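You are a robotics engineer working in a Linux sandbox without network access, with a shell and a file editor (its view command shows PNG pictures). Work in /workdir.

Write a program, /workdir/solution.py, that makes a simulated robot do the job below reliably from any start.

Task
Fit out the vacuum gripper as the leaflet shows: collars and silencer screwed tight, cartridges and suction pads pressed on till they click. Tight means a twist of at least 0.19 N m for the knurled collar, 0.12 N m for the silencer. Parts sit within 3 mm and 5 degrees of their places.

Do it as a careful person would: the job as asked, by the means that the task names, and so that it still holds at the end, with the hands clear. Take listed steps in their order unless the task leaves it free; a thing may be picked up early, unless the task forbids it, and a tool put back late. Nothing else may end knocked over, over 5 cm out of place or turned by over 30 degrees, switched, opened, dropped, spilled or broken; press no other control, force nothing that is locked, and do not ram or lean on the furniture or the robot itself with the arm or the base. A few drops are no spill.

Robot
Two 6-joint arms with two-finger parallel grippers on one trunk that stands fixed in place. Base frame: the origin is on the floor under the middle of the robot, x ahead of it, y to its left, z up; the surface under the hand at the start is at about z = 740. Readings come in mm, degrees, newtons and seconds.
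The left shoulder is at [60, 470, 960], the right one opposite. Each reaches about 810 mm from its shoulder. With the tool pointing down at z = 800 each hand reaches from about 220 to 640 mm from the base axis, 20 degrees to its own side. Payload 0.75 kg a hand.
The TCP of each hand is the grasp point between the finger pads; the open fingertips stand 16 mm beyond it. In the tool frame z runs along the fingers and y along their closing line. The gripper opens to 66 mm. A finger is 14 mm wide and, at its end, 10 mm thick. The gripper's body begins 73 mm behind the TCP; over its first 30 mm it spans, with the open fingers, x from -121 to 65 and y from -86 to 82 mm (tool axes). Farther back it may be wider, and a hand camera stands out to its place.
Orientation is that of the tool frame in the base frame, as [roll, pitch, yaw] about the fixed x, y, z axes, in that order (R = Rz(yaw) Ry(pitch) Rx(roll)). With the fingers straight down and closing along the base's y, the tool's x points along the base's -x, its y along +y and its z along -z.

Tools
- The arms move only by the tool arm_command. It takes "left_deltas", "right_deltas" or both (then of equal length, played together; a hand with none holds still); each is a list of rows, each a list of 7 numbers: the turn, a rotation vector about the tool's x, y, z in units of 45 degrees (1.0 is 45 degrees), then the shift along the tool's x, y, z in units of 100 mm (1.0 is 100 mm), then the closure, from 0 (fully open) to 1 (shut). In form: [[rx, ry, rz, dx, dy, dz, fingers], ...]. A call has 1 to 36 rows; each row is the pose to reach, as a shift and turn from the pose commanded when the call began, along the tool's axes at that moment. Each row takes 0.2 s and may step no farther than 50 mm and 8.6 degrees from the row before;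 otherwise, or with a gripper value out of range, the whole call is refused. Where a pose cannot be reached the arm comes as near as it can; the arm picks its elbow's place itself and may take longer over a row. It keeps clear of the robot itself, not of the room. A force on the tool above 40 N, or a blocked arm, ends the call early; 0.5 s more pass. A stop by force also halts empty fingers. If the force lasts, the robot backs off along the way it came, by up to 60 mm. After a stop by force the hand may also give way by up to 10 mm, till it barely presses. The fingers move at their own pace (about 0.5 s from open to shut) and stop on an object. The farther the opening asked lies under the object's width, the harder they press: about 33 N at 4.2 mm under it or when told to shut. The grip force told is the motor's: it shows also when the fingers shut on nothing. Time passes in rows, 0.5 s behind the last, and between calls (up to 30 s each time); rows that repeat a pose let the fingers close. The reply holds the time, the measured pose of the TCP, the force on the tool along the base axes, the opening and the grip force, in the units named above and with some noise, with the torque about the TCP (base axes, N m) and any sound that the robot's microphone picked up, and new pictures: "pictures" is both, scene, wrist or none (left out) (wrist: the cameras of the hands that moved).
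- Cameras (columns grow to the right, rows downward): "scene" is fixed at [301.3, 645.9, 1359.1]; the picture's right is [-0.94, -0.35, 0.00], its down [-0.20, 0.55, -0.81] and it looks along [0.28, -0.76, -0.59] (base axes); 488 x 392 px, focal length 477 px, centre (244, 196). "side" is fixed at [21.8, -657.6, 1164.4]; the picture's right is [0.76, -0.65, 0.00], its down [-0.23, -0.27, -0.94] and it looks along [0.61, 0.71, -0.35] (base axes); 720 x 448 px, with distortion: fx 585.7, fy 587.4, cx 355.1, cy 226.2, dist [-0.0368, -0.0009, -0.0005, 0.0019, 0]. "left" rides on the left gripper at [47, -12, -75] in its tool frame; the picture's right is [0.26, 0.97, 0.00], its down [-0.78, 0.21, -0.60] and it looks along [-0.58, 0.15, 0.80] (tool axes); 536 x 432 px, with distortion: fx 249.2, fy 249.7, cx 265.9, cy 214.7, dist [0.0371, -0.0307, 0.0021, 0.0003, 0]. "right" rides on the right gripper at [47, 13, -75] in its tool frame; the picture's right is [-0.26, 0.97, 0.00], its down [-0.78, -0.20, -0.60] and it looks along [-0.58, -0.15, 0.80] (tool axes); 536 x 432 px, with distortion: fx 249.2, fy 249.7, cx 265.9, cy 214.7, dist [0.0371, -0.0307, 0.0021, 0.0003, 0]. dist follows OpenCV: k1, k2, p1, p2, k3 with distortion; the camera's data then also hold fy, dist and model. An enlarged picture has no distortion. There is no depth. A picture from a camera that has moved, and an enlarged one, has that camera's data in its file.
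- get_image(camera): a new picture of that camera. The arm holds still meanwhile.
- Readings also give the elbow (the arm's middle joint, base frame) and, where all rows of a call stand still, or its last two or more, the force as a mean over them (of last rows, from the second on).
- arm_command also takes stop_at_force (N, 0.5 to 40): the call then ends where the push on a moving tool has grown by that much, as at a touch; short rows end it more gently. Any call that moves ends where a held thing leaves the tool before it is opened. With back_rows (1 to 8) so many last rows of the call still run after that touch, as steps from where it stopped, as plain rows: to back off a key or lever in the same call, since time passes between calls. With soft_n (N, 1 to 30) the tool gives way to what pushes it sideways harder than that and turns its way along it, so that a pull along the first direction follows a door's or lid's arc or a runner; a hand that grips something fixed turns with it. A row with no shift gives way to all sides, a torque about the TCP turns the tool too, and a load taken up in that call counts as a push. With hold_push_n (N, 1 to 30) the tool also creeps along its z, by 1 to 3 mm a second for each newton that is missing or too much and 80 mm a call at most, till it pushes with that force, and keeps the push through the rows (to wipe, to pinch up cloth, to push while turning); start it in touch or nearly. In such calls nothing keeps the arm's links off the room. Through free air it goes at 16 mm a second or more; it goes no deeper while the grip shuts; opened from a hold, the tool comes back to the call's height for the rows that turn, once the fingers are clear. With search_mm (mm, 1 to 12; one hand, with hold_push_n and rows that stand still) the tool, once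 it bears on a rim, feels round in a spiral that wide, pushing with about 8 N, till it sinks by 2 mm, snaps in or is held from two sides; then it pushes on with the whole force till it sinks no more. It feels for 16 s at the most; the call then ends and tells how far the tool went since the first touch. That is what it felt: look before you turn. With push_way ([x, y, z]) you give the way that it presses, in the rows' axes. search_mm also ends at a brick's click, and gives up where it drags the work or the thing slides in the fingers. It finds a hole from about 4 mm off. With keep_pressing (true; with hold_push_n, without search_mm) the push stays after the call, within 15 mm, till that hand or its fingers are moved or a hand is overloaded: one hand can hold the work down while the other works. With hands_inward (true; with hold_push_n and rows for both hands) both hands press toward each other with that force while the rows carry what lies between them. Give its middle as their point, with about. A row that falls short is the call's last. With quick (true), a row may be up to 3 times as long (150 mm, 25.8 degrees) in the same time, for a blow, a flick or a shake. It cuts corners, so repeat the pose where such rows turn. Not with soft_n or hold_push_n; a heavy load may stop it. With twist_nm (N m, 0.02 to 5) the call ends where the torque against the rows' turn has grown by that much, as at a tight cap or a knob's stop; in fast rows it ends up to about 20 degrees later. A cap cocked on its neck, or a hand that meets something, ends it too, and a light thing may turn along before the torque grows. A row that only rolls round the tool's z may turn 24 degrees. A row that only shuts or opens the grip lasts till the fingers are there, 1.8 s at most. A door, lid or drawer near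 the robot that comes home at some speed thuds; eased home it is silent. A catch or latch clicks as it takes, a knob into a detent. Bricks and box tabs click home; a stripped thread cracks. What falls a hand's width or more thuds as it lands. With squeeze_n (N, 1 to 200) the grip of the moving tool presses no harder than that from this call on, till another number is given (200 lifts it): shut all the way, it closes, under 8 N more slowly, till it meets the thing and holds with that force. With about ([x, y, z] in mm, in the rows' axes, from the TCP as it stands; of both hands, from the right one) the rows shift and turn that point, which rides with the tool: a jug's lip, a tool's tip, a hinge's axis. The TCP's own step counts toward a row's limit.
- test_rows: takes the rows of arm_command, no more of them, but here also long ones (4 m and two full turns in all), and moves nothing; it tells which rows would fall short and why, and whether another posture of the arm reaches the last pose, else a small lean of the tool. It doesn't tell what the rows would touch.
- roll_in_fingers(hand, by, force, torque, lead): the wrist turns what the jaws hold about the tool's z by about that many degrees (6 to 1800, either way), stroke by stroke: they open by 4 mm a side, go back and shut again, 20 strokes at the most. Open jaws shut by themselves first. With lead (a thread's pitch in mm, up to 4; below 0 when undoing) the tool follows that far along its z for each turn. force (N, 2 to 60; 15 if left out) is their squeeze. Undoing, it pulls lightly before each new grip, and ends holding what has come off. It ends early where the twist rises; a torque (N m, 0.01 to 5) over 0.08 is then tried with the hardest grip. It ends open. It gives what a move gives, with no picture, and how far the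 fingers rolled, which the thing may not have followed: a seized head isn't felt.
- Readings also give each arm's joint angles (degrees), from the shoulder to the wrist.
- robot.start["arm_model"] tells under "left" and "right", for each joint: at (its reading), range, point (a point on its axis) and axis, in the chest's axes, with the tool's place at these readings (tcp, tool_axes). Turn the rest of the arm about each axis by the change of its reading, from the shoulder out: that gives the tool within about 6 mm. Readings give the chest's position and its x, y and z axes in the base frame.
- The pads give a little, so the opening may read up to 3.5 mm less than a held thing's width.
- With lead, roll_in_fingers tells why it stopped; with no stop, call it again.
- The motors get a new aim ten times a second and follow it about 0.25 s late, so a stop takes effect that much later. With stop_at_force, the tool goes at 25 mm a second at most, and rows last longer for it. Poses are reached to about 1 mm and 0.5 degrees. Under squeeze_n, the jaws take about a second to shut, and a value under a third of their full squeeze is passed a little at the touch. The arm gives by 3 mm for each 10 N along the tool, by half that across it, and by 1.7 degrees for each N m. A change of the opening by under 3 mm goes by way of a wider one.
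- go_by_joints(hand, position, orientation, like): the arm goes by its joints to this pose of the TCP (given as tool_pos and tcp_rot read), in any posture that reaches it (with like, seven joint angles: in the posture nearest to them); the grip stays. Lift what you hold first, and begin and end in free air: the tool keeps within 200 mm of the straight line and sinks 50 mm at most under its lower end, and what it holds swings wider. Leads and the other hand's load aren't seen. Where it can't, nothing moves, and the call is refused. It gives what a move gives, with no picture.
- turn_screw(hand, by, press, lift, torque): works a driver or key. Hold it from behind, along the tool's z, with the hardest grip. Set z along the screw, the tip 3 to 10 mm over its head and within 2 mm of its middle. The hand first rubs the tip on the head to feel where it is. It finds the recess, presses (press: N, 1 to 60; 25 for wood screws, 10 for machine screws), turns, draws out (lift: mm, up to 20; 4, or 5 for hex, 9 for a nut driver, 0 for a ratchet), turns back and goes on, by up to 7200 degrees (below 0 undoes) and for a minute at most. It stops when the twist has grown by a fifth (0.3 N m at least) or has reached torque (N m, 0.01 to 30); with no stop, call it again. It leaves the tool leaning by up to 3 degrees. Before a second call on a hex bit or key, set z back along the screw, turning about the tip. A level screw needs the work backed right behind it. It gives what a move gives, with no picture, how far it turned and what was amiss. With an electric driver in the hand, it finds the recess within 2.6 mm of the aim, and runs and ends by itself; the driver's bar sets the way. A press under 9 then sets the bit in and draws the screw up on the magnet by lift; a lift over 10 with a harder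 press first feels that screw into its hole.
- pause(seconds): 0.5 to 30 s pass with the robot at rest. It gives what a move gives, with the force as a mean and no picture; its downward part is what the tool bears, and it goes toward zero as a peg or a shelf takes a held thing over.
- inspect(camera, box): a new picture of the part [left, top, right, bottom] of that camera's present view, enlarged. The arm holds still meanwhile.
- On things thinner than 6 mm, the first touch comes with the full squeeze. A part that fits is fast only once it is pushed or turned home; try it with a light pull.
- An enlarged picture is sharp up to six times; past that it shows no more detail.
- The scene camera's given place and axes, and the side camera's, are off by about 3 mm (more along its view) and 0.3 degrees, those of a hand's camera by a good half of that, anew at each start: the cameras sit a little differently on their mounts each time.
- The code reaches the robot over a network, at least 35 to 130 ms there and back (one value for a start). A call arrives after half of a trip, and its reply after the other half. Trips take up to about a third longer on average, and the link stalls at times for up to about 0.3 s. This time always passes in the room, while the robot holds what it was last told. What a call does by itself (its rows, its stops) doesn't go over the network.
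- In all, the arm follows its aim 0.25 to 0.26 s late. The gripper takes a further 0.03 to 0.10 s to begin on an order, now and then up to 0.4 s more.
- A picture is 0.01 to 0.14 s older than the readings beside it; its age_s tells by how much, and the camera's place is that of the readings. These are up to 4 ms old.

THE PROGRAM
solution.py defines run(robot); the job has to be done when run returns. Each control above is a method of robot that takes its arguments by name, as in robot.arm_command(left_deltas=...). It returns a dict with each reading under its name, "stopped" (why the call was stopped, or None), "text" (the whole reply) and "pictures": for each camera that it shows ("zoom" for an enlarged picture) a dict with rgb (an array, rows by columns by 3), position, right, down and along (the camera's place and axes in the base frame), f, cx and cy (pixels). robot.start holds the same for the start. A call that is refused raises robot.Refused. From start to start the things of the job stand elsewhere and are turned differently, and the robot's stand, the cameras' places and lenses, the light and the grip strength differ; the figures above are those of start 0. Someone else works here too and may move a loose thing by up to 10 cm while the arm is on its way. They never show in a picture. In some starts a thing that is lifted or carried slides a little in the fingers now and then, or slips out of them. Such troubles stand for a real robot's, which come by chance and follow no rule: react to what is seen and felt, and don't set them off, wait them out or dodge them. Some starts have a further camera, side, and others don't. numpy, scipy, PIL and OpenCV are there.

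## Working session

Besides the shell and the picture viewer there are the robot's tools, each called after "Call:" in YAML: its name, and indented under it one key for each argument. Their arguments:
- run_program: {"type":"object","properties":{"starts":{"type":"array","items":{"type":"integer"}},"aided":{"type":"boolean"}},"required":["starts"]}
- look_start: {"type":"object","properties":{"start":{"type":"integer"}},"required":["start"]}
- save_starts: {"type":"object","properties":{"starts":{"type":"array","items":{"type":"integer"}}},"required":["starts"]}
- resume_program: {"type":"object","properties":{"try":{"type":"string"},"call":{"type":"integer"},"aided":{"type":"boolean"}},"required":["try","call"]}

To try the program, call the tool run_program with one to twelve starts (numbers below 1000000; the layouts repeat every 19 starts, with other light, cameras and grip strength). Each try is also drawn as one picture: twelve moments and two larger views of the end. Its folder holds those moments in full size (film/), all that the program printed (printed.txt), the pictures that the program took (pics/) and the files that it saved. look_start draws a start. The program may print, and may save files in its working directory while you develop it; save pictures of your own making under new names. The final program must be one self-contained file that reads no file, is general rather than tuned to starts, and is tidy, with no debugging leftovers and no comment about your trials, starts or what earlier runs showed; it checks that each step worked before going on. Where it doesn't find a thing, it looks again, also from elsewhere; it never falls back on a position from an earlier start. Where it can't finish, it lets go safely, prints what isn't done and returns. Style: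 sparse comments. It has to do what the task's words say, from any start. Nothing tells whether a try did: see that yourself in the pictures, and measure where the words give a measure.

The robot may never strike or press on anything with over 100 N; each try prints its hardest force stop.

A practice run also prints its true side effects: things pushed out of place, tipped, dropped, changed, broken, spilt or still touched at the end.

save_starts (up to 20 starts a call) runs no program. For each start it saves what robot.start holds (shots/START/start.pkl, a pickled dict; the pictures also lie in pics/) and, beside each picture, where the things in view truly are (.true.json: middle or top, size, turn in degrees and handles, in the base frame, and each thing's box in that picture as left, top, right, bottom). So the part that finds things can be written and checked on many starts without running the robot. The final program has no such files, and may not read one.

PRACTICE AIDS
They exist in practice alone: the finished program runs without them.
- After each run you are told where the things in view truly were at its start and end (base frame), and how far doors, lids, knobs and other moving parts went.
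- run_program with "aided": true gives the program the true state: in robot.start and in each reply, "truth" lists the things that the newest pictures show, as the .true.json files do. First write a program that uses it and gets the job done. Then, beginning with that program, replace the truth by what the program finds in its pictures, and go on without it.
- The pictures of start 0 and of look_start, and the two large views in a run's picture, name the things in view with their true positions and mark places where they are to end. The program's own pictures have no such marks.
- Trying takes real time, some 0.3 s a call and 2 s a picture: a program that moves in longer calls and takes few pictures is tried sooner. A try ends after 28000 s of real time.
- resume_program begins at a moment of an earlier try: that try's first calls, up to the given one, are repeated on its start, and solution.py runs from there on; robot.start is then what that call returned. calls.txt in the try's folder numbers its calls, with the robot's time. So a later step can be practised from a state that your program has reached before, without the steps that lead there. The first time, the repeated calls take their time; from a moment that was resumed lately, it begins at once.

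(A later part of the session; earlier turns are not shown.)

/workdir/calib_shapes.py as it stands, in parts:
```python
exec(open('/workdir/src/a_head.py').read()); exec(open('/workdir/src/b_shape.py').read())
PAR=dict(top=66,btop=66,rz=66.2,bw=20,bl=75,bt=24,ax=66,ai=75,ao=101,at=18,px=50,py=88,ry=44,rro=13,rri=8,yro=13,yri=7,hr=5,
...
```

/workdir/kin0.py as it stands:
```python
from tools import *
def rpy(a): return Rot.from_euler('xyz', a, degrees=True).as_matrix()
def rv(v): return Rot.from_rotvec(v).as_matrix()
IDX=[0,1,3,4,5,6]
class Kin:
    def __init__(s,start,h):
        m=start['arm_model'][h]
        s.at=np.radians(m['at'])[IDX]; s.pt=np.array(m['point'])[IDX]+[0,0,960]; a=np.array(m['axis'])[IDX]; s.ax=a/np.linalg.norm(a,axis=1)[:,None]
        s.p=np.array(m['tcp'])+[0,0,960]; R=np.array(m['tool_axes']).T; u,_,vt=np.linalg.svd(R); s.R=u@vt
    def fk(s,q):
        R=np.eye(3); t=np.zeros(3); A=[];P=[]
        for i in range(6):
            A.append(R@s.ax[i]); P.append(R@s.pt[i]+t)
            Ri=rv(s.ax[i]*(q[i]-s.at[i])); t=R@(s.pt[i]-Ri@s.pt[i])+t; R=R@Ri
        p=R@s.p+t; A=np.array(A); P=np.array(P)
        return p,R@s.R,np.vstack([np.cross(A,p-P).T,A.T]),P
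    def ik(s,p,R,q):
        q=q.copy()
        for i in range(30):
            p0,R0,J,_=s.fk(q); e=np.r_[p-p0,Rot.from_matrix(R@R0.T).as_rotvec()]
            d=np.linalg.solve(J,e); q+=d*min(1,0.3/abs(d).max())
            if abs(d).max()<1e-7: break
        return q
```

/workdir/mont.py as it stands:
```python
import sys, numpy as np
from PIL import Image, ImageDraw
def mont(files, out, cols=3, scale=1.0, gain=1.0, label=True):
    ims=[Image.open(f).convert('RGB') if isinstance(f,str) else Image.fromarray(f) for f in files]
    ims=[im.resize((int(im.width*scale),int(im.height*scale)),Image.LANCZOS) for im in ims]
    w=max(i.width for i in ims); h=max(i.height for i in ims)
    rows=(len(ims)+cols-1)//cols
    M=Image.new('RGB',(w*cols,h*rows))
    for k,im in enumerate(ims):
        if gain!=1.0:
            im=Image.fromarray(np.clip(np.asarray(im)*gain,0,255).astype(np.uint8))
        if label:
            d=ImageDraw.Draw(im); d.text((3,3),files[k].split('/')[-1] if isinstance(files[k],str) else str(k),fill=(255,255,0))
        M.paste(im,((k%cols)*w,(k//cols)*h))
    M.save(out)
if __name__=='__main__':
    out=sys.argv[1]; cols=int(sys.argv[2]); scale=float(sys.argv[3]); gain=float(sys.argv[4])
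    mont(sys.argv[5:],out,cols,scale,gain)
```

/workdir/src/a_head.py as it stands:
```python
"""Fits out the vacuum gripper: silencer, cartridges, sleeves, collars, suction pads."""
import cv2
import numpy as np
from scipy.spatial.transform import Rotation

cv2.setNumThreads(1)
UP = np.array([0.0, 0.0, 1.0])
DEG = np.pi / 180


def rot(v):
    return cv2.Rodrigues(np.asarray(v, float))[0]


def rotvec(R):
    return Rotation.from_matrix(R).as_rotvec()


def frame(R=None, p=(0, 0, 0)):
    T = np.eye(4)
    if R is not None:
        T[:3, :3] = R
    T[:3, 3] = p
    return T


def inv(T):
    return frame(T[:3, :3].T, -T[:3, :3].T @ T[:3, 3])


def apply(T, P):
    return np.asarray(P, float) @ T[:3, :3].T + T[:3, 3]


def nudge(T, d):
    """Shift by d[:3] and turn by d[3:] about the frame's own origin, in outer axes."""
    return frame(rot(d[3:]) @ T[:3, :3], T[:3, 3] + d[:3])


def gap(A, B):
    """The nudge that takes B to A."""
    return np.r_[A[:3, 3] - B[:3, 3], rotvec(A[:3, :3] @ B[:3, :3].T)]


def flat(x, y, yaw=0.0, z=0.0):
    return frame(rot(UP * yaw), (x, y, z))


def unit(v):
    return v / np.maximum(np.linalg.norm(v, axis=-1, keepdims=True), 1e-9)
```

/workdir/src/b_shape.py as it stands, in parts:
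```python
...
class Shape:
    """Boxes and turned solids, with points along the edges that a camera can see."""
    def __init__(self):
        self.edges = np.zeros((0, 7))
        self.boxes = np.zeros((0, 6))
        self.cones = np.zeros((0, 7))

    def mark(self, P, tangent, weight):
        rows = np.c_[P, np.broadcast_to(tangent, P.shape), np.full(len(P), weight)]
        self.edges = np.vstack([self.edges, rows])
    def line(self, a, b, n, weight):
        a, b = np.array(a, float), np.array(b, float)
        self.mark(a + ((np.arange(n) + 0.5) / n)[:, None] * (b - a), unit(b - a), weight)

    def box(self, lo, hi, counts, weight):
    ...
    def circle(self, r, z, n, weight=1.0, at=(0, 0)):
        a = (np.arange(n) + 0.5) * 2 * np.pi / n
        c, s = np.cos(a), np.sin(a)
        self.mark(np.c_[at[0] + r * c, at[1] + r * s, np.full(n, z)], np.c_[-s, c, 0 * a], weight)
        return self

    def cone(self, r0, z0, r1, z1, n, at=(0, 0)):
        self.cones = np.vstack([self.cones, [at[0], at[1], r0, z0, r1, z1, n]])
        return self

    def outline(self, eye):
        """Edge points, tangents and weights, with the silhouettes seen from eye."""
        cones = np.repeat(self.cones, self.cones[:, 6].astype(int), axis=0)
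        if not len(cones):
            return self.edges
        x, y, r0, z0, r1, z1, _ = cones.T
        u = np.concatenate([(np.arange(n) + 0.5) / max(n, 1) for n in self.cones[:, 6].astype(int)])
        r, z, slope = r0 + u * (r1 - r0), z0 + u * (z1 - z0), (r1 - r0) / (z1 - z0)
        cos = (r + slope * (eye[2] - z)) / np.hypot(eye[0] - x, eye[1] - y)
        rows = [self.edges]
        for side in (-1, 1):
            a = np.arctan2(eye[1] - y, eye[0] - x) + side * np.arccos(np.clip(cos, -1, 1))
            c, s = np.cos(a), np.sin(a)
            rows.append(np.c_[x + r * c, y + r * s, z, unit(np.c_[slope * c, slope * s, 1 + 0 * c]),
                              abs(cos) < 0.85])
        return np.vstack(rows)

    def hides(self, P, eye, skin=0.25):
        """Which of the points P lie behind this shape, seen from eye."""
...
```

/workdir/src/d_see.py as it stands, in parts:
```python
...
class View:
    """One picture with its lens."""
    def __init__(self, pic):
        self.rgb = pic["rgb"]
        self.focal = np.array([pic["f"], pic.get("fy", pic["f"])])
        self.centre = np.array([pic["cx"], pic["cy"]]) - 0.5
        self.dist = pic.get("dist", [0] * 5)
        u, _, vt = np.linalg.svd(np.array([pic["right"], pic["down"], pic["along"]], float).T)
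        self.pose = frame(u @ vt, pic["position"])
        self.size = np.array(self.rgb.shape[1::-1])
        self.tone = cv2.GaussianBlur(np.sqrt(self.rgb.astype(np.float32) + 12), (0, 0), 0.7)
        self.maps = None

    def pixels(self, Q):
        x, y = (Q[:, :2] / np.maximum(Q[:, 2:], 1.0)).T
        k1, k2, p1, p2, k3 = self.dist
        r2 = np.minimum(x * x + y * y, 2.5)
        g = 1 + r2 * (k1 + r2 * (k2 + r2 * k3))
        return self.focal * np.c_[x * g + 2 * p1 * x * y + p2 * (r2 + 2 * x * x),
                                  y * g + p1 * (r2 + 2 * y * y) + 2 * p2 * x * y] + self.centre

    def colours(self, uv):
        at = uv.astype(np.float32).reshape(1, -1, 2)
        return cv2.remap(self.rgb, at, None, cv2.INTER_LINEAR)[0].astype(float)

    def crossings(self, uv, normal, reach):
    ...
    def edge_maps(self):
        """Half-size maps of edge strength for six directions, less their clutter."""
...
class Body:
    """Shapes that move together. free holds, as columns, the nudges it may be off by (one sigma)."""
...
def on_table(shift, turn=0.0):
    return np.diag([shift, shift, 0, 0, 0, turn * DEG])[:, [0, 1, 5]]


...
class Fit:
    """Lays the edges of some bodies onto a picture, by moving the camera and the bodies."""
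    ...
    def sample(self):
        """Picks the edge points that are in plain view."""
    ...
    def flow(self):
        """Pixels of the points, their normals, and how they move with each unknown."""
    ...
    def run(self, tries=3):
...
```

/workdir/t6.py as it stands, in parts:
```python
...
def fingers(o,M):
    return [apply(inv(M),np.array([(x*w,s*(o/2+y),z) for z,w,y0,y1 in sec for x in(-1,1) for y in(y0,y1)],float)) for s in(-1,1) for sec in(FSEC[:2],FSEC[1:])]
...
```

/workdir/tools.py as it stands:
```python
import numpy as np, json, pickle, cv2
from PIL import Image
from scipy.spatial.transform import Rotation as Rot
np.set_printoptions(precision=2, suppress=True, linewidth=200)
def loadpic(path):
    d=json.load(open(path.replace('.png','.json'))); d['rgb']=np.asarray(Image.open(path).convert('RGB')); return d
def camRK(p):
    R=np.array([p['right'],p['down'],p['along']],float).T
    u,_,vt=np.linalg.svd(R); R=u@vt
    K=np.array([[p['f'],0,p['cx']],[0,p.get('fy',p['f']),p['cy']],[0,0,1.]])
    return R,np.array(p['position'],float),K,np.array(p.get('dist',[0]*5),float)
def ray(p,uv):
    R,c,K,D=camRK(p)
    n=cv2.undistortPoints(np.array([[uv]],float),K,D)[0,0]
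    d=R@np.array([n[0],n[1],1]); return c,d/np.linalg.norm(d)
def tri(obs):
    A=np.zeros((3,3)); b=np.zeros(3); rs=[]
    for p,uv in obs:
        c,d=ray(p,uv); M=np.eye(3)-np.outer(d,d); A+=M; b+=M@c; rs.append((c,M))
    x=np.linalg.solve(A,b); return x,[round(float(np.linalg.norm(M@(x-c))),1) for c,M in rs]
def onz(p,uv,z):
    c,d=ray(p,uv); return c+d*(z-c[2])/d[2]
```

View /workdir/v/a.png

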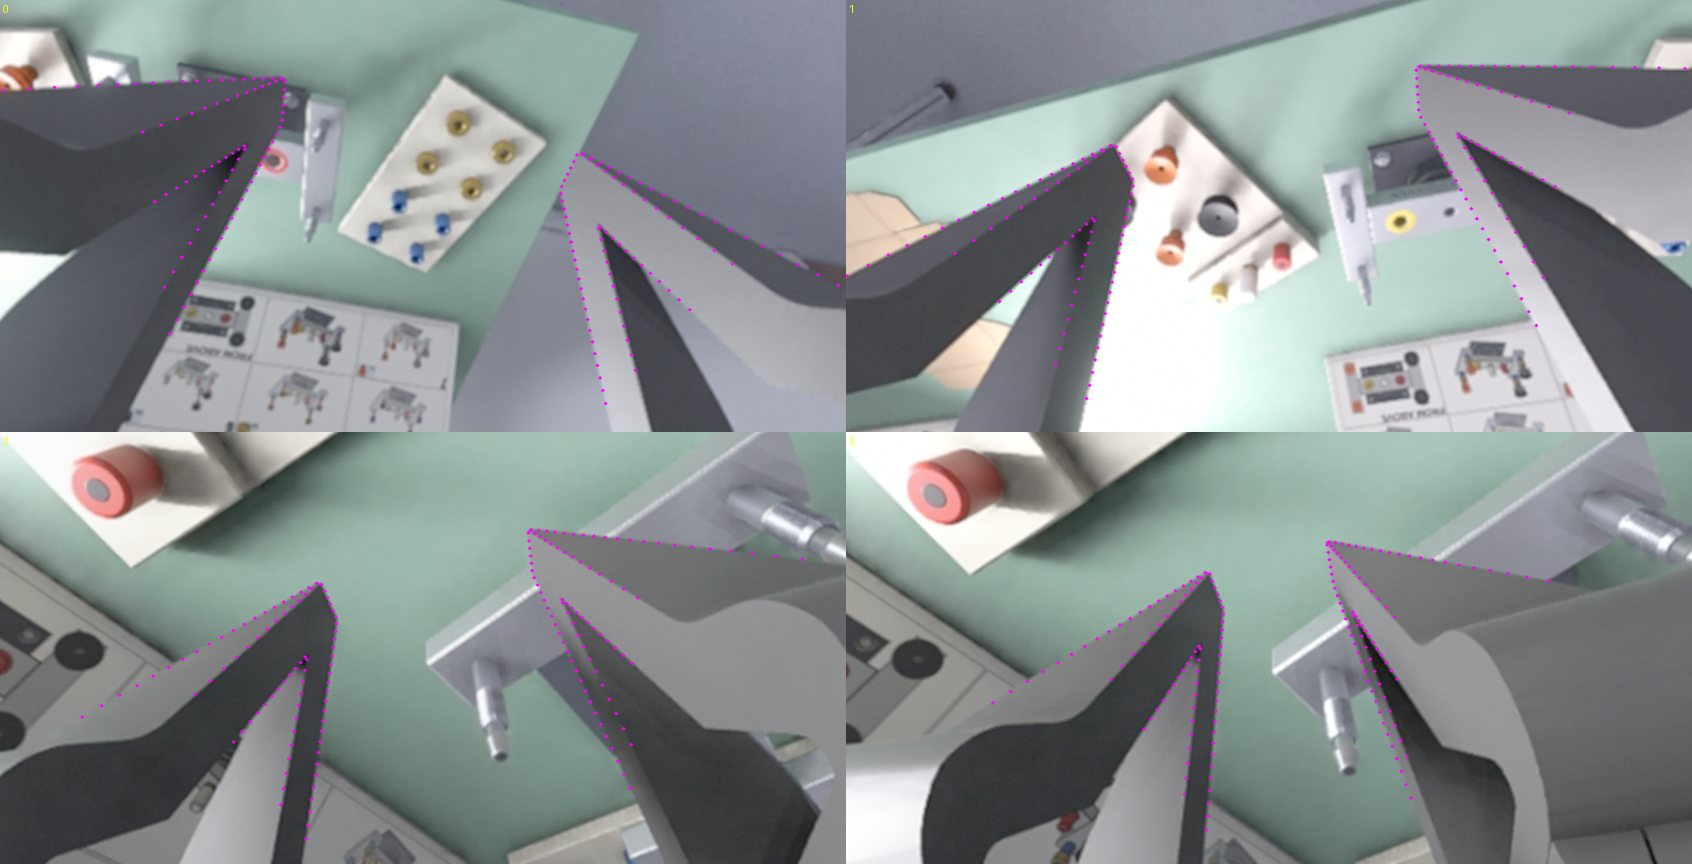

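```bash
cd /workdir && cat solution.py | tail -30 && cat > t12.py <<'EOF'
from kin0 import *
exec(open('src/a_head.py').read())
st,log=pickle.load(open('runs/004_start5/log.pkl','rb'))
print(st['arm_model']['left']['range'], st['arm_model']['right']['range'])
for h in('left','right'):
    K=Kin(st,h); q=np.radians(st[h+'_joint angles'])[IDX]; p,R,J,_=K.fk(q); C=frame(R,p); qc=q.copy(); A=[];B=[]
    for name,tag,kw,r in log:
        if name!='arm_command': continue
        if h+'_deltas' in kw:
            d=np.array(kw[h+'_deltas'][-1]); C=C@frame(rot(d[:3]*45*DEG),d[3:6]*100); qc=K.ik(C[:3,3],C[:3,:3],qc)
            q=np.radians(r[h+'_joint angles'])[IDX]; p,R,J,_=K.fk(q); w=np.r_[np.array(r[h+'_wrist_force'])/1000,r[h+'_ft_torque']]
            A.append(np.r_[(qc-q)/DEG,J.T@w,q/DEG])
    A=np.array(A)
    if len(A)<5: continue
    print(h,len(A))
    for j in range(6):
        a=A[6:,j]; b=A[6:,6+j]; k=np.polyfit(a,b,1); print(j,'lag range',a.min().round(2),a.max().round(2),'tau range',b.min().round(2),b.max().round(2),'Nm/deg',k.round(3),'res',np.std(b-np.polyval(k,a)).round(3))
    print(A[::6])
EOF
python3 t12.py
```

```text
def zoom(x,cam,P,times,tag=''):
    p=x.r.start['pictures'][cam]; u,v=proj(p,P); H,W=p['rgb'].shape[:2]
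    return x.call('inspect',tag,camera=cam,box=[float(a) for a in (u-W/2/times,v-H/2/times,u+W/2/times,v+H/2/times)])
def run(robot):
    x=X(robot); t0=time.time(); print('T',t0)
    try:
        x.to('right',[300,-450,1050],down(0),iters=1)
        x.to('left',[300,450,1050],down(0),iters=1)
        if robot.start['pictures']['scene']['position'][1]>600:
            for P in ([536,-201,772],[450,-257,772],[464,-186,772],[612,-253,784],[460,-66,830],[510,22,790],[560,-66,830]):
                zoom(x,'side',P,6)
            for P in ([510,22,790],[600,205,760],[510,210,760],[533,-237,760]):
                zoom(x,'scene',P,4)
            h='right'
            for hd,tl,g in ((49,0,0),(139,0,0),(49,0,0.68),(139,0,0.68),(94,0,0.68),(-41,0,0.68),(49,60,0.68)):
                x.to(h,[380,-270,960],lean(hd,tl),grip=g,iters=1,hold=2)
                zoom(x,'side',[380,-270,1020],1.6)
                zoom(x,'side',[380,-270,985],3.5)
            x.to(h,[400,-150,930],lean(45,20),iters=2)
            zoom(x,'side',[380,-170,1020],1.01)
        else:
            h='right'
            x.to(h,[470,-60,910],lean(45,25),iters=2)
            for ax in range(3):
                for st in [2]*8+[-2]*12+[2]*4:
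                    d=np.zeros(3); d[ax]=st
                    x.rel(h,d); x.show(h,f'step {d}')
        print('T',time.time())
    finally:
        x.save()
[[-175.0, 175.0], [-104.0, 70.0], [0.0, 0.0], [2.0, 178.0], [-175.0, 175.0], [-105.0, 126.0], [-175.0, 175.0]] [[-175.0, 175.0], [-104.0, 70.0], [0.0, 0.0], [2.0, 178.0], [-175.0, 175.0], [-105.0, 126.0], [-175.0, 175.0]]
right 75
0 lag range -0.31 0.22 tau range -0.63 0.68 Nm/deg [-1.02 -0.05] res 0.28
1 lag range -2.25 -0.23 tau range -1.34 2.0 Nm/deg [-0.23 -0.03] res 0.73
2 lag range -0.95 0.24 tau range -2.59 2.52 Nm/deg [-3.68 -1.53] res 0.733
3 lag range 0.95 1.35 tau range -0.14 0.13 Nm/deg [ 0.01 -0.02] res 0.076
4 lag range -0.57 0.19 tau range -1.68 1.54 Nm/deg [3.33 0.5 ] res 0.597
5 lag range -0.71 -0.14 tau range -0.05 0.06 Nm/deg [0.1  0.04] res 0.022
[[ -0.14  -0.27  -0.29   0.58   0.56  -0.17   0.1   -0.15  -1.58   0.09  -1.01  -0.03   4.7  -22.   114.4   -0.6   87.6    4.7 ]
 [ -0.23  -0.24  -0.8    1.3   -0.05  -0.54  -0.09  -0.22   1.69  -0.05   1.21  -0.02  44.8   33.2   73.3    0.2   48.3   -0.7 ]
 [  0.05  -0.85   0.18   1.08  -0.5   -0.24   0.24  -1.28  -1.42   0.07  -0.55  -0.01  44.2   34.4   71.3    0.6   49.2   -1.4 ]
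 [  0.22  -2.19  -0.08   1.03  -0.33  -0.23  -0.43   0.39  -2.04  -0.08  -1.49   0.03  45.    34.    74.6    0.1   47.7   -0.2 ]
 [ -0.26  -1.65  -0.9    1.24  -0.06  -0.71   0.6    1.3    0.84   0.13   0.14  -0.01  45.8   32.9   76.4   -0.3   47.     0.7 ]
 [  0.16  -0.24  -0.91   1.04   0.04  -0.28   0.08   1.17   2.46   0.12   1.32   0.05  45.7   33.2   73.4   -0.3   48.2    0.7 ]
 [ -0.13  -0.95   0.24   1.15  -0.3   -0.56  -0.25  -0.06  -0.32  -0.07  -0.18   0.01  46.3   34.5   71.2   -0.6   49.     1.4 ]
 [ -0.18  -2.08  -0.17   1.23  -0.35  -0.63   0.1    0.54  -2.12  -0.03  -1.63  -0.03  45.4   33.9   74.7   -0.1   47.7    0.2 ]
 [  0.09  -1.44  -0.77   1.14   0.02  -0.17  -0.04   1.74   1.24   0.01   0.22   0.01  44.8   32.7   76.3    0.2   46.9   -0.7 ]
 [  0.1   -1.39  -0.68   1.02  -0.03  -0.32   0.     1.15   1.04   0.06   0.26  -0.    45.1   32.7   74.5    0.1   48.6   -0.1 ]
 [  0.09  -1.53  -0.35   1.12  -0.41  -0.31  -0.04   0.03  -0.95   0.01  -0.61   0.    45.1   32.6   73.8    0.    49.6   -0.1 ]
 [  0.02  -0.79   0.04   1.14  -0.56  -0.33  -0.47  -0.38  -0.78  -0.13  -0.32  -0.02  45.2   32.6   74.5    0.    47.9   -0.1 ]
 [  0.02  -0.53  -0.41   1.14  -0.06  -0.44  -0.58   0.32   0.99  -0.1    0.48  -0.    45.2   32.6   75.3    0.    46.8    0.  ]]
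```

```bash
cd /workdir && python3 -c "
from tools import *
s=pickle.load(open('shots/0/start.pkl','rb'))['pictures']
print(tri([(s['scene'],(29,113)),(s['side'],(418,94))]),tri([(s['scene'],(160,42)),(s['side'],(638,124))]))
print(onz(s['scene'],(133,262),740),onz(s['scene'],(225,163),740))
s=pickle.load(open('shots/5/start.pkl','rb'))['pictures']
from mont import mont
mont([cv2.resize(s['scene']['rgb'],None,fx=2,fy=2,interpolation=cv2.INTER_CUBIC),s['side']['rgb']],'v/a.png',2,1,1.2)
import json
print([ (t.get('name'),) for t in json.load(open('shots/5/pics/000_scene.true.json'))][:30] if isinstance(json.load(open('shots/5/pics/000_scene.true.json')),list) else json.load(open('shots/5/pics/000_scene.true.json')).keys())
"; head -c 900 shots/5/pics/000_scene.true.json
```

```text
(array([ 854.65,  122.29, 1014.55]), [7.8, 7.8]) (array([ 853.65, -297.92, 1008.4 ]), [3.0, 3.0])
[717.08 114.95 740.  ] [ 687.16 -262.97  740.  ]
dict_keys(['time_s', 'things'])
{"time_s": 0.0, "things": [{"name": "spacer sleeve", "centre": [576.0, 223.0, 765.0], "size": [19.0, 19.0, 22.0], "yaw": 88.0, "tilt": 0, "foot_top_z": [754.0, 776.0], "box": [161, 143, 170, 154]}, {"name": "spacer sleeve", "centre": [574.0, 163.0, 765.0], "size": [19.0, 19.0, 22.0], "yaw": 88.0, "tilt": 0, "foot_top_z": [754.0, 776.0], "box": [183, 154, 192, 165]}, {"name": "spacer sleeve", "centre": [520.0, 225.0, 765.0], "size": [19.0, 19.0, 22.0], "yaw": 88.0, "tilt": 0, "foot_top_z": [754.0, 776.0], "box": [148, 162, 158, 174]}, {"name": "spacer sleeve", "centre": [518.0, 165.0, 765.0], "size": [19.0, 19.0, 22.0], "yaw": 88.0, "tilt": 0, "foot_top_z": [754.0, 776.0], "box": [171, 173, 180, 185]}, {"name": "knurled collar", "centre": [464.0, 226.0, 760.0], "size": [25.0, 25.0, 12.0], "yaw": 88.0, "tilt": 0, "foot_top_z":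 [754.0, 766.0], "box": [134, 183, 146, 195]}, {"name": "large s
```

View /workdir/v/a.png

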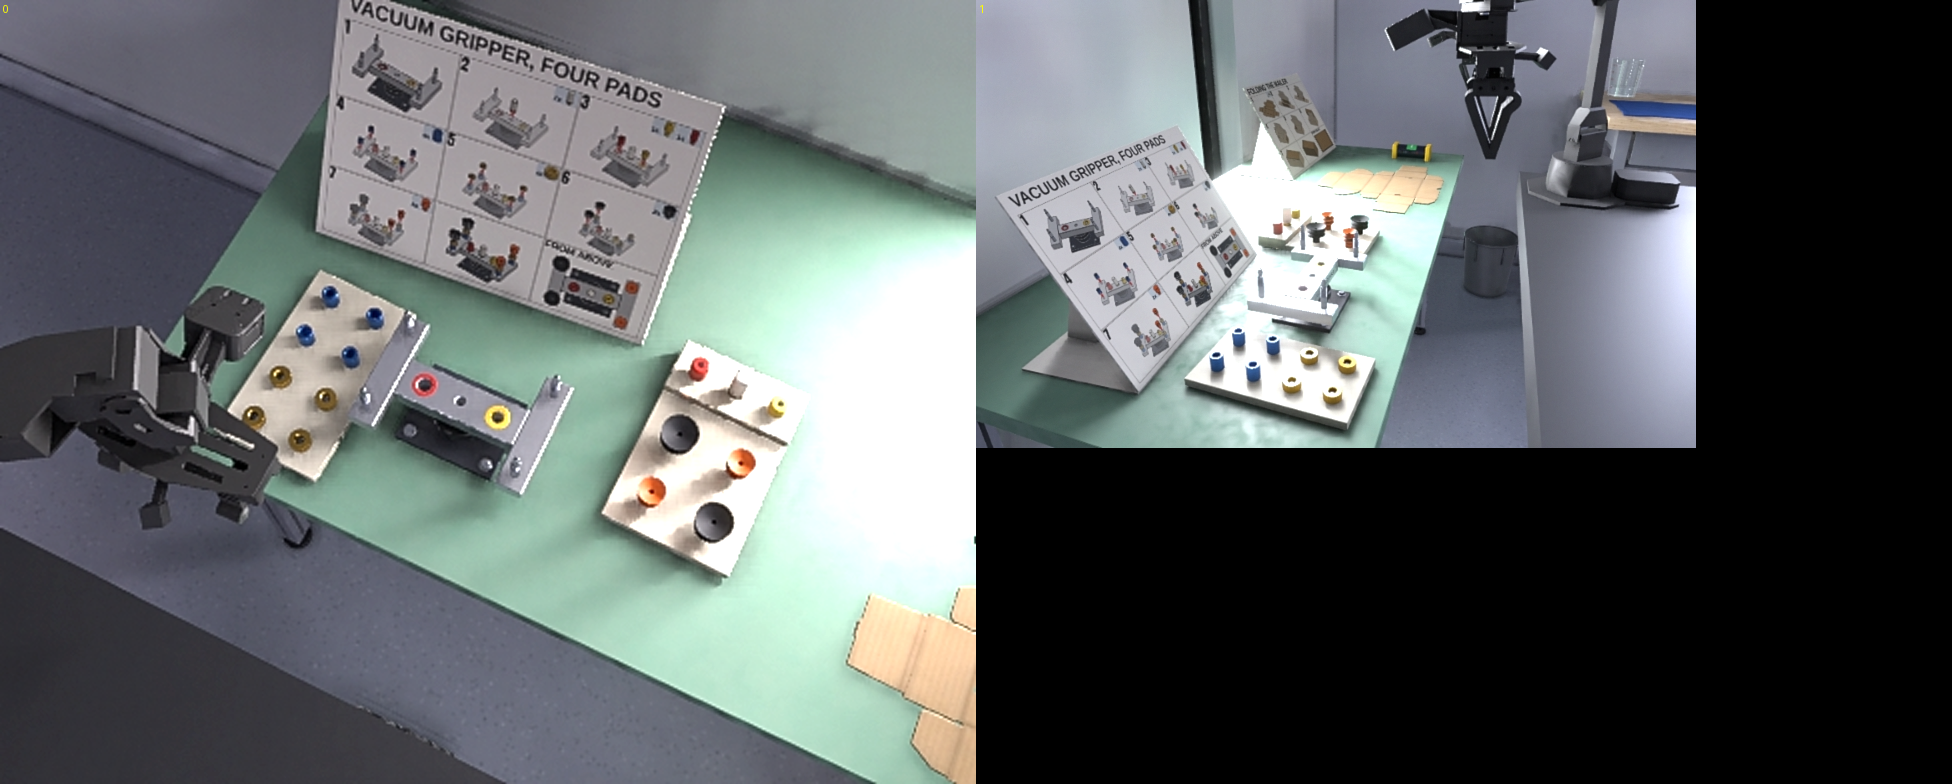

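```bash
cd /workdir && cat > t13.py <<'EOF'
from t2 import *
import collections
out=collections.defaultdict(list); zs=set()
for n in range(19):
    s=pickle.load(open(f'shots/{n}/start.pkl','rb'))
    for cam in('scene','left','right','side'):
        p=s['pictures'][cam]; R,c,K,D=camRK(p)
        for t in json.load(open(f'shots/{n}/pics/000_{cam}.true.json'))['things']:
            zs.add((t['name'],tuple(t['foot_top_z']),tuple(sorted(t['size'][:2]))))
            if cam!='scene' or 'board' in t['name']: continue
            l,u,r,b=t['box']; px=p['rgb'][u+(b-u)//4:b-(b-u)//4+1,l+(r-l)//4:r-(r-l)//4+1].reshape(-1,3)
            out[t['name']].append(np.median(px,0))
print(sorted(zs))
for k,v in out.items():
    v=np.array(v); hsv=cv2.cvtColor(v[None].astype(np.float32)/255,cv2.COLOR_RGB2HSV)[0]
    h=(hsv[:,0]+30)%360-30
    print(k,len(v),'H',np.percentile(h,[5,25,50,75,95]),'S',np.percentile(hsv[:,1],[5,25,50,75,95]),'V',np.percentile(hsv[:,2],[5,50,95]))
EOF
python3 t13.py
```

```text
Traceback (most recent call last):
  File "/workdir/t13.py", line 9, in <module>
    zs.add((t['name'],tuple(t['foot_top_z']),tuple(sorted(t['size'][:2]))))
                            ~^^^^^^^^^^^^^^
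KeyError: 'foot_top_z'
```

```bash
cd /workdir && sed -i "s/tuple(t\['foot_top_z'\]),tuple(sorted(t\['size'\]\[:2\]))/t['centre'][2],tuple(sorted(t['size']))/" t13.py && python3 t13.py
```

```text
Traceback (most recent call last):
  File "/workdir/t13.py", line 9, in <module>
    zs.add((t['name'],t['centre'][2],tuple(sorted(t['size']))))
                                                  ~^^^^^^^^
KeyError: 'size'
```

```bash
cd /workdir && python3 - <<'EOF'
import json,glob
seen=set()
for f in sorted(glob.glob('shots/*/pics/*.true.json')):
    for t in json.load(open(f))['things']:
        if 'foot_top_z' not in t and t['name'] not in seen: seen.add(t['name']); print(f,t)
EOF
sed -i "s/            zs.add/            if 'size' not in t: continue\n            zs.add/" t13.py && python3 t13.py
```

```text
shots/10/pics/000_left.true.json {'name': 'brown mailer front wall', 'centre': [405.0, -670.0, 741.0], 'moves': 'turns', 'axis': [0.0, 1.0, 0.0], 'pivot': [435.0, -670.0, 741.0], 'now': 0.0, 'shut_open': [90.0, 0.0]}
shots/16/pics/000_left.true.json {'name': 'brown mailer right front ear', 'centre': [357.0, -725.0, 741.0], 'handles': [[360.0, -739.0, 741.0]], 'moves': 'turns', 'axis': [-1.0, 0.0, 0.0], 'pivot': [354.0, -705.0, 741.0], 'now': -0.0, 'shut_open': [90.0, 0.0]}Traceback (most recent call last):
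  File "/workdir/t13.py", line 12, in <module>
    l,u,r,b=t['box']; px=p['rgb'][u+(b-u)//4:b-(b-u)//4+1,l+(r-l)//4:r-(r-l)//4+1].reshape(-1,3)
            ~^^^^^^^
KeyError: 'box'
```

```bash
cd /workdir && sed -i "s/if 'size' not in t: continue/if 'size' not in t or 'box' not in t or 'mailer' in t['name']: continue/" t13.py && python3 t13.py
```

```text
[('ejector cartridge', 771.0, (21.0, 21.0, 42.0)), ('filter cartridge', 768.0, (21.0, 21.0, 36.0)), ('knurled collar', 760.0, (12.0, 25.0, 25.0)), ('large suction pad', 772.0, (36.0, 42.0, 42.0)), ('pad board', 753.0, (26.0, 150.0, 230.0)), ('silencer', 784.0, (21.0, 21.0, 52.0)), ('sleeve board', 750.0, (21.0, 130.0, 230.0)), ('small suction pad', 772.0, (30.0, 30.0, 36.0)), ('spacer sleeve', 765.0, (19.0, 19.0, 22.0))]
spacer sleeve 76 H [214.95 217.63 219.16 220.32 222.36] S [0.55 0.59 0.62 0.66 0.72] V [0.29 0.39 0.55]
knurled collar 75 H [37.8  40.49 42.68 44.26 48.21] S [0.44 0.48 0.52 0.56 0.63] V [0.34 0.42 0.56]
large suction pad 38 H [140.25 218.76 226.02 233.24 300.  ] S [0.05 0.08 0.12 0.17 0.27] V [0.13 0.2  0.36]
small suction pad 37 H [15.28 18.02 18.36 20.98 25.63] S [0.45 0.62 0.71 0.75 0.78] V [0.53 0.73 0.92]
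silencer 19 H [-24.13  28.65 180.   209.14 241.5 ] S [0.01 0.02 0.04 0.06 0.08] V [0.51 0.85 1.  ]
ejector cartridge 19 H [-2.7  -0.84  0.74  2.39  5.13] S [0.53 0.58 0.62 0.65 0.7 ] V [0.46 0.66 0.84]
filter cartridge 19 H [46.88 50.46 51.86 55.78 59.1 ] S [0.32 0.41 0.5  0.57 0.62] V [0.52 0.89 1.  ]
```

```bash
cd /workdir && python3 - <<'EOF'
s=open('src/b_shape.py').read()
s=s.replace("""        self.cones = np.zeros((0, 7))

""","""        self.cones = np.zeros((0, 7))
        self.tints = []

""",1).replace("""    def outline(self, eye):""","""    def tint(self, hue, point):
        self.tints.append((hue, point))
        return self

    def outline(self, eye):""",1)
open('src/b_shape.py','w').write(s)
EOF
cat > src/c_model.py <<'EOF'
# ---------------------------------------------------------------- the things of the job (mm)

TABLE = 740.0
TOP = 64.0
POSTS = [(x, y) for y in (88, -88) for x in (50, -50)]
RED, ORANGE, BRASS, YELLOW, BLUE = 1, 19, 43, 52, 219
HERE = np.eye(4)


def frame_shape():
    s = Shape().box((-22, -74, TOP - 22), (22, 74, TOP - 0.5), (0, 30, 0), 0.7)
    s.box((-49.3, -59.6, 0), (49.3, 59.6, 8), (18, 20, 0), 0.5).cone(24, 8, 24, 42, 0)
    s.box((-67.8, 73.5, TOP - 18), (67.8, 102.8, TOP), (26, 6, 4), 0.7)
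    s.box((-67.8, -102.8, TOP - 18), (67.8, -73.5, TOP), (26, 6, 4), 0.7)
    for at in POSTS:
        s.cone(4.9, TOP, 4.9, TOP + 35.5, 12, at).circle(4.9, TOP, 14, 0.7, at)
        s.cone(4.0, TOP + 41, 1.9, TOP + 48.2, 4, at).circle(1.9, TOP + 48.2, 10, 0.7, at)
    for hue, y, bore in ((RED, 44, 9.1), (YELLOW, -44, 6.5)):
        s.circle(13.3, TOP + 0.2, 36, 1.5, (0, y)).circle(bore, TOP + 0.2, 24, 1.0, (0, y))
        for x in (-11, 11):
            s.tint(hue, (x, y, TOP)).tint(hue, (0, y + x, TOP))
    return s.circle(5.1, TOP - 0.7, 16)


def ring_shape(r, h, hue):
    s = Shape().cone(r, 0, r, h, int(h / 3)).tint(hue, (0, 0, h / 2))
    return s.circle(r - 0.4, 0, 26).circle(r - 0.4, h, 26).circle(5, h, 16, 0.6)


def pad_shape(lip, ridge):
    s = Shape().cone(8, 0, 8, 11, 4).circle(8, 0, 20).cone(ridge - 5, 11, ridge - 5, 35, 0)
    for z in (16.4, 24.8):
        s.cone(ridge, z - 1, ridge, z + 1, 0).circle(ridge, z, 36)
    return s.cone(lip, 35, lip, 36, 0).circle(lip, 36, 44)


def cartridge_shape(h, stub, hue):
    s = Shape().cone(stub, 0, stub, 16, 4).cone(10.3, 16, 10.3, h - 1.5, 8).tint(hue, (0, 0, h - 8))
    return s.circle(10.3, 16, 26).circle(8.6, h, 26, 0.6).circle(3.8, h, 14)


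def silencer_shape():
    s = Shape().cone(4.9, 0, 4.9, 8, 3).cone(9, 8, 9, 14, 0).cone(10, 14, 10, 50.5, 12)
    return s.circle(7.6, 52, 26, 0.6).circle(10, 14, 26, 0.5)


def leaflet_shape():
    s = Shape()
    s.line((0, -210, 2), (0, 210, 2), 50, 1.0)
    for y in (-210, 210):
        s.line((0, y, 2), (150, y, 262), 25, 1.0)
    return s


SHAPES = {
    "frame": frame_shape(),
    "leaflet": leaflet_shape(),
    "sleeve board": Shape().box((-114.5, -64.5, 0), (114.5, 64.5, 14.2), (40, 24, 3), 0.6),
    "pad board": Shape().box((-114.4, -74.5, 0), (51, 74.5, 14), (30, 26, 3), 0.6)
    .box((51, -74.5, 0), (114.4, 74.5, 26), (12, 26, 4), 0.6),
    "sleeve": ring_shape(9.5, 22, BLUE),
    "collar": ring_shape(12.5, 12, BRASS),
    "large pad": pad_shape(21, 19.2),
    "small pad": pad_shape(15, 13.7).tint(ORANGE, (0, 0, 30)),
    "ejector": cartridge_shape(42, 7.5, RED),
    "filter": cartridge_shape(36, 6, YELLOW),
    "silencer": silencer_shape(),
}
STOCK = {
    "sleeve board": [("collar" if x < 0 else "sleeve", x, y, 14) for x in (-84, -28, 28, 84) for y in (-30, 30)],
    "pad board": [("large pad", -78, -36, 14), ("large pad", -4, 36, 14), ("small pad", -78, 36, 14),
                  ("small pad", -4, -36, 14), ("ejector", 80, 48, 10), ("silencer", 80, 0, 18),
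                  ("filter", 80, -48, 10)],
}

# Edges of one finger, in tool axes from the middle of the opening; the tips pinch at PINCH.
TIP_NEAR, TIP_FAR, TIP_SLOT = (8.28, 0.28, 17.72), (-1.51, -0.12, 16.32), (1.87, 1.97, -0.94)
FINGER_EDGES = [(TIP_FAR, TIP_NEAR, 6), (TIP_FAR, (-17.98, 4.44, -30), 22), (TIP_NEAR, (17.04, 5.49, -30), 14),
                (TIP_NEAR, (17.7, 22.37, -30), 20), (TIP_SLOT, (7.86, 4.69, -30), 12),
                (TIP_SLOT, (-8.04, 4.64, -30), 12)]
FINGER_SECTIONS = [(17.7, -1.8, 8.5, 0, 2), (-36, -20.5, 19.5, 4.5, 25), (-46, -30, 28, 5, 26), (-58, -30, 28, 6, 26)]
PINCH = np.array([3.0, 0.0, 16.5])


def finger_shape(opening):
    s = Shape()
    for side in (-1, 1):
        for a, b, n in FINGER_EDGES:
            s.line(*((np.array([a, b]) + [0, opening / 2, 0]) * [1, side, 1]), n, 1.0)
    return s


def finger_pieces(opening):
    """The corners of the convex pieces of both fingers."""
    return [np.array([(x, side * (opening / 2 + y), z) for z, *xy in piece for x in xy[:2] for y in xy[2:]])
            for side in (-1, 1) for piece in (FINGER_SECTIONS[:2], FINGER_SECTIONS[1:])]


EOF
cat > src/e_hunt.py <<'EOF'
def hunt(view, items, centre, span, yaws, count, step=4.0):
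    """The likeliest poses on the table of a body, within span of centre."""
    to_eye, eye = inv(view.pose), view.pose[:3, 3]
    (fx, fy), (cx, cy) = view.focal, view.centre
    lens = np.array([[fx / 2, 0, cx / 2 + 1], [0, fy / 2, cy / 2 + 1], [0, 0, 1]]) @ to_eye[:3]
    size = tuple(int(2 * s / step) + 1 for s in span)
    corner = np.array([-span[0], -span[1], 0])

    def swept(image, point):
        H = lens @ np.c_[[step, 0, 0, 0], [0, step, 0, 0], np.r_[point + corner, 1]]
        return cv2.warpPerspective(image, H, size, flags=cv2.WARP_INVERSE_MAP | cv2.INTER_LINEAR)

    worth = np.zeros((len(yaws), size[1], size[0]), np.float32)
    for total, yaw in zip(worth, yaws):
        pose = flat(centre[0], centre[1], yaw, TABLE)
        placed = [(shape, pose @ place) for shape, place in items]
        edges = [(T, s.outline(apply(inv(T), eye))) for s, T in placed]
        E = np.vstack([np.c_[apply(T, e[:, :3]), e[:, 3:6] @ T[:3, :3].T][e[:, 6] > 0] for T, e in edges])
        for shape, T in placed:
            E = E[~shape.hides(apply(inv(T), E[:, :3]), apply(inv(T), eye))]
        E = E[::1 + len(E) // 130]
        way = view.pixels(apply(to_eye, E[:, :3] + E[:, 3:])) - view.pixels(apply(to_eye, E[:, :3]))
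        for point, k in zip(E[:, :3], np.round(np.arctan2(-way[:, 0], way[:, 1]) * 6 / np.pi).astype(int) % 6):
            total += swept(view.edge_maps()[k], point) / len(E)
        tints = [(hue, apply(T, point)) for shape, T in placed for hue, point in shape.tints]
        for hue, point in tints:
            total += swept(view.tint_map(hue), point) * 0.2 / max(len(tints), 4)
    found = []
    for _ in range(count):
        k, row, col = np.unravel_index(worth.argmax(), worth.shape)
        found.append(flat(centre[0] - span[0] + col * step, centre[1] - span[1] + row * step, yaws[k], TABLE))
        near = np.cos(np.asarray(yaws) - yaws[k]) > np.cos(20 * DEG)
        worth[near, max(row - 4, 0):row + 5, max(col - 4, 0):col + 5] = -1
    return found


def find(view, items, centre, span, yaws):
    """The pose of a body in a fixed camera's picture, and how well the picture bears it out."""
    best = (0.0, None)
    for pose in hunt(view, items, centre, span, yaws, 4):
        fit = Fit(view, view.pose, np.zeros((6, 0)), [Body(pose, items, on_table(5, 3))]).run(0)
        tints = [view.tinted(hue, apply(inv(view.pose) @ fit.poses[0] @ place, [point]))[0]
                 for shape, place in items for hue, point in shape.tints]
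        score = fit.score + 0.3 * (np.mean(tints) - 0.8 if tints else 0)
        best = max(best, (score, fit.poses[0]), key=lambda pair: pair[0])
    return best


EOF
python3 - <<'EOF'
s=open('/workdir/src/d_see.py').read()
s=s.replace("        self.maps = None\n","        self.maps, self.hues = None, {}\n")
s=s.replace('''    def colours(self, uv):
        at = uv.astype(np.float32).reshape(1, -1, 2)
        return cv2.remap(self.rgb, at, None, cv2.INTER_LINEAR)[0].astype(float)
''','''    def tint_map(self, hue):
        """A half-size map of where the picture has this hue."""
        if hue not in self.hues:
            h, s, v = cv2.split(cv2.cvtColor(self.rgb.astype(np.float32) / 255, cv2.COLOR_RGB2HSV))
            like = np.exp(-0.5 * (((h - hue + 180) % 360 - 180) / 9) ** 2) * np.clip((s - 0.25) / 0.2, 0, 1)
            like = cv2.dilate(cv2.blur(like * (v > 0.12), (2, 2)), np.ones((5, 5), np.uint8))
            self.hues[hue] = np.pad(like[::2, ::2], 1)
        return self.hues[hue]

    def tinted(self, hue, Q):
        at = (self.pixels(Q) / 2 + 1).astype(np.float32)[None]
        return cv2.remap(self.tint_map(hue), at, None, cv2.INTER_LINEAR)[0]
''')
open('/workdir/src/d_see.py','w').write(s)
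EOF
cat > lib.py <<'EOF'
import glob,pickle,json,time,sys
from mont import mont
for f in sorted(glob.glob('/workdir/src/[a-x]_*.py')): exec(compile(open(f).read(),f,'exec'))
np.set_printoptions(precision=2, suppress=True, linewidth=200)
def yaw_of(T): return np.arctan2(T[1,0],T[0,0])/DEG
def overlay(view,eye,solids,k=1,gamma=.7):
    f=Fit(view,eye,np.zeros((6,0)),[Body(T,[(s,np.eye(4))]) for s,T in solids]); f.sample()
    im=cv2.resize((255*(view.rgb/255.)**gamma).astype(np.uint8),None,fx=k,fy=k,interpolation=cv2.INTER_CUBIC)
    for u in f.flow()[0]: cv2.circle(im,tuple(np.round(((u+.5)*k-.5)*16).astype(int)),10,(255,0,255),-1,cv2.LINE_AA,4)
    return im
EOF
cat > t14.py <<'EOF'
from lib import *
ims=[]
for n in range(19):
    s=pickle.load(open(f'shots/{n}/start.pkl','rb')); v=View(s['pictures']['scene']); t0=time.time(); sol=[]; line=f'{n}: '
    tr={t['name']:t for t in json.load(open(f'shots/{n}/pics/000_scene.true.json'))['things']}
    for name in('frame','sleeve board','pad board','leaflet'):
        items=[(SHAPES[name],HERE)]+[(SHAPES[k],flat(x,y,0,z)) for k,x,y,z in STOCK.get(name,[])]
        if name=='leaflet': sc,T=find(v,items,(700,0),(150,300),np.arange(-40,41,2)*DEG)
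        else: sc,T=find(v,items,(480,0),(240,480),np.arange(0,360,6)*DEG)
        sol+=[(sh,T@p) for sh,p in items]; line+=f'{name} {sc:.2f} ({T[0,3]:.0f},{T[1,3]:.0f},{yaw_of(T):.1f}) '
        if name in tr: line+='err %.0f '%np.linalg.norm(T[:2,3]-tr[name]['centre'][:2])
    print(line,'%.1fs'%(time.time()-t0)); ims.append(overlay(v,v.pose,sol))
mont(ims[:8],'v/a.png',4,1)
EOF
python3 t14.py
```

```text
0: frame 0.61 (511,19,-0.3) sleeve board 0.83 (569,204,-4.1) pad board 0.78 (532,-238,-11.3) err 1 leaflet 0.70 (713,-91,0.1)  8.6s
1: frame 0.67 (414,15,0.2) sleeve board 0.68 (508,164,-32.9) pad board 0.84 (508,-141,10.0) err 7 leaflet 0.91 (682,-94,-2.2)  6.5s
2: frame 0.63 (514,23,-0.0) sleeve board 0.72 (547,235,-20.5) pad board 0.80 (581,-186,11.5) leaflet 0.94 (773,124,-3.3)  7.1s
3: frame 0.68 (512,29,-0.2) sleeve board 0.73 (500,264,-0.2) pad board 0.83 (593,-190,-31.0) leaflet 0.89 (788,-44,-8.1)  10.2s
4: frame 0.69 (403,-78,0.2) sleeve board 0.71 (371,128,4.7) err 8 pad board 0.83 (425,-318,-10.0) leaflet 0.92 (680,11,5.5)  6.9s
5: frame 0.73 (508,20,0.1) sleeve board 0.71 (489,195,-1.7) pad board 0.86 (585,-245,-2.1) leaflet 0.86 (671,81,4.0)  9.2s
6: frame 0.60 (520,19,0.4) sleeve board 0.76 (579,215,-16.3) pad board 0.77 (511,-251,-15.1) err 11 leaflet 0.81 (803,137,-10.6)  9.6s
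7: frame 0.71 (360,-29,0.1) sleeve board 0.81 (427,145,-28.8) err 1 pad board 0.92 (442,-218,17.1) leaflet 0.94 (642,-17,10.8)  7.9s
8: frame 0.70 (508,14,0.2) sleeve board 0.71 (542,234,-14.2) err 7 pad board 0.71 (495,-231,25.6) leaflet 0.85 (765,59,3.8)  6.5s
9: frame 0.72 (518,18,-0.1) sleeve board 0.77 (507,238,-9.6) pad board 0.70 (536,-199,-13.0) err 7 leaflet 0.81 (771,-47,19.7)  6.6s
10: frame 0.63 (511,16,-0.2) sleeve board 0.72 (584,233,-21.3) pad board 0.88 (525,-250,1.9) leaflet 0.95 (789,2,5.7)  7.3s
11: frame 0.70 (515,20,-0.0) sleeve board 0.82 (511,199,-31.3) pad board 0.75 (527,-165,-11.0) err 4 leaflet 0.87 (678,-16,-0.0)  6.7s
12: frame 0.64 (410,121,0.3) sleeve board 0.66 (454,283,-21.2) err 3 pad board 0.75 (503,-128,-22.4) leaflet 0.90 (660,237,-6.4)  7.2s
13: frame 0.76 (514,18,0.2) sleeve board 0.82 (545,215,30.5) err 4 pad board 0.90 (582,-229,19.8) leaflet 0.88 (740,119,11.0)  6.7s
14: frame 0.69 (510,20,-0.3) sleeve board 0.77 (525,257,17.9) pad board 0.77 (539,-176,-0.5) err 2 leaflet 0.86 (773,124,4.2)  7.0s
15: frame 0.67 (358,-126,0.2) sleeve board 0.70 (372,66,1.3) err 3 pad board 0.86 (433,-321,22.0) leaflet 0.93 (624,9,-10.1)  7.3s
16: frame 0.69 (453,61,0.4) sleeve board 0.70 (483,246,-20.9) pad board 0.84 (505,-141,-27.3) leaflet 0.87 (719,-42,14.8)  7.6s
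17: frame 0.62 (510,18,-0.0) sleeve board 0.68 (481,191,-9.3) pad board 0.78 (606,-167,9.8) leaflet 0.92 (790,-31,0.0)  6.7s
18: frame 0.63 (509,17,-0.0) sleeve board 0.73 (536,225,29.5) err 5 pad board 0.83 (514,-245,-14.0) leaflet 0.94 (753,8,-17.0)  6.6s
```

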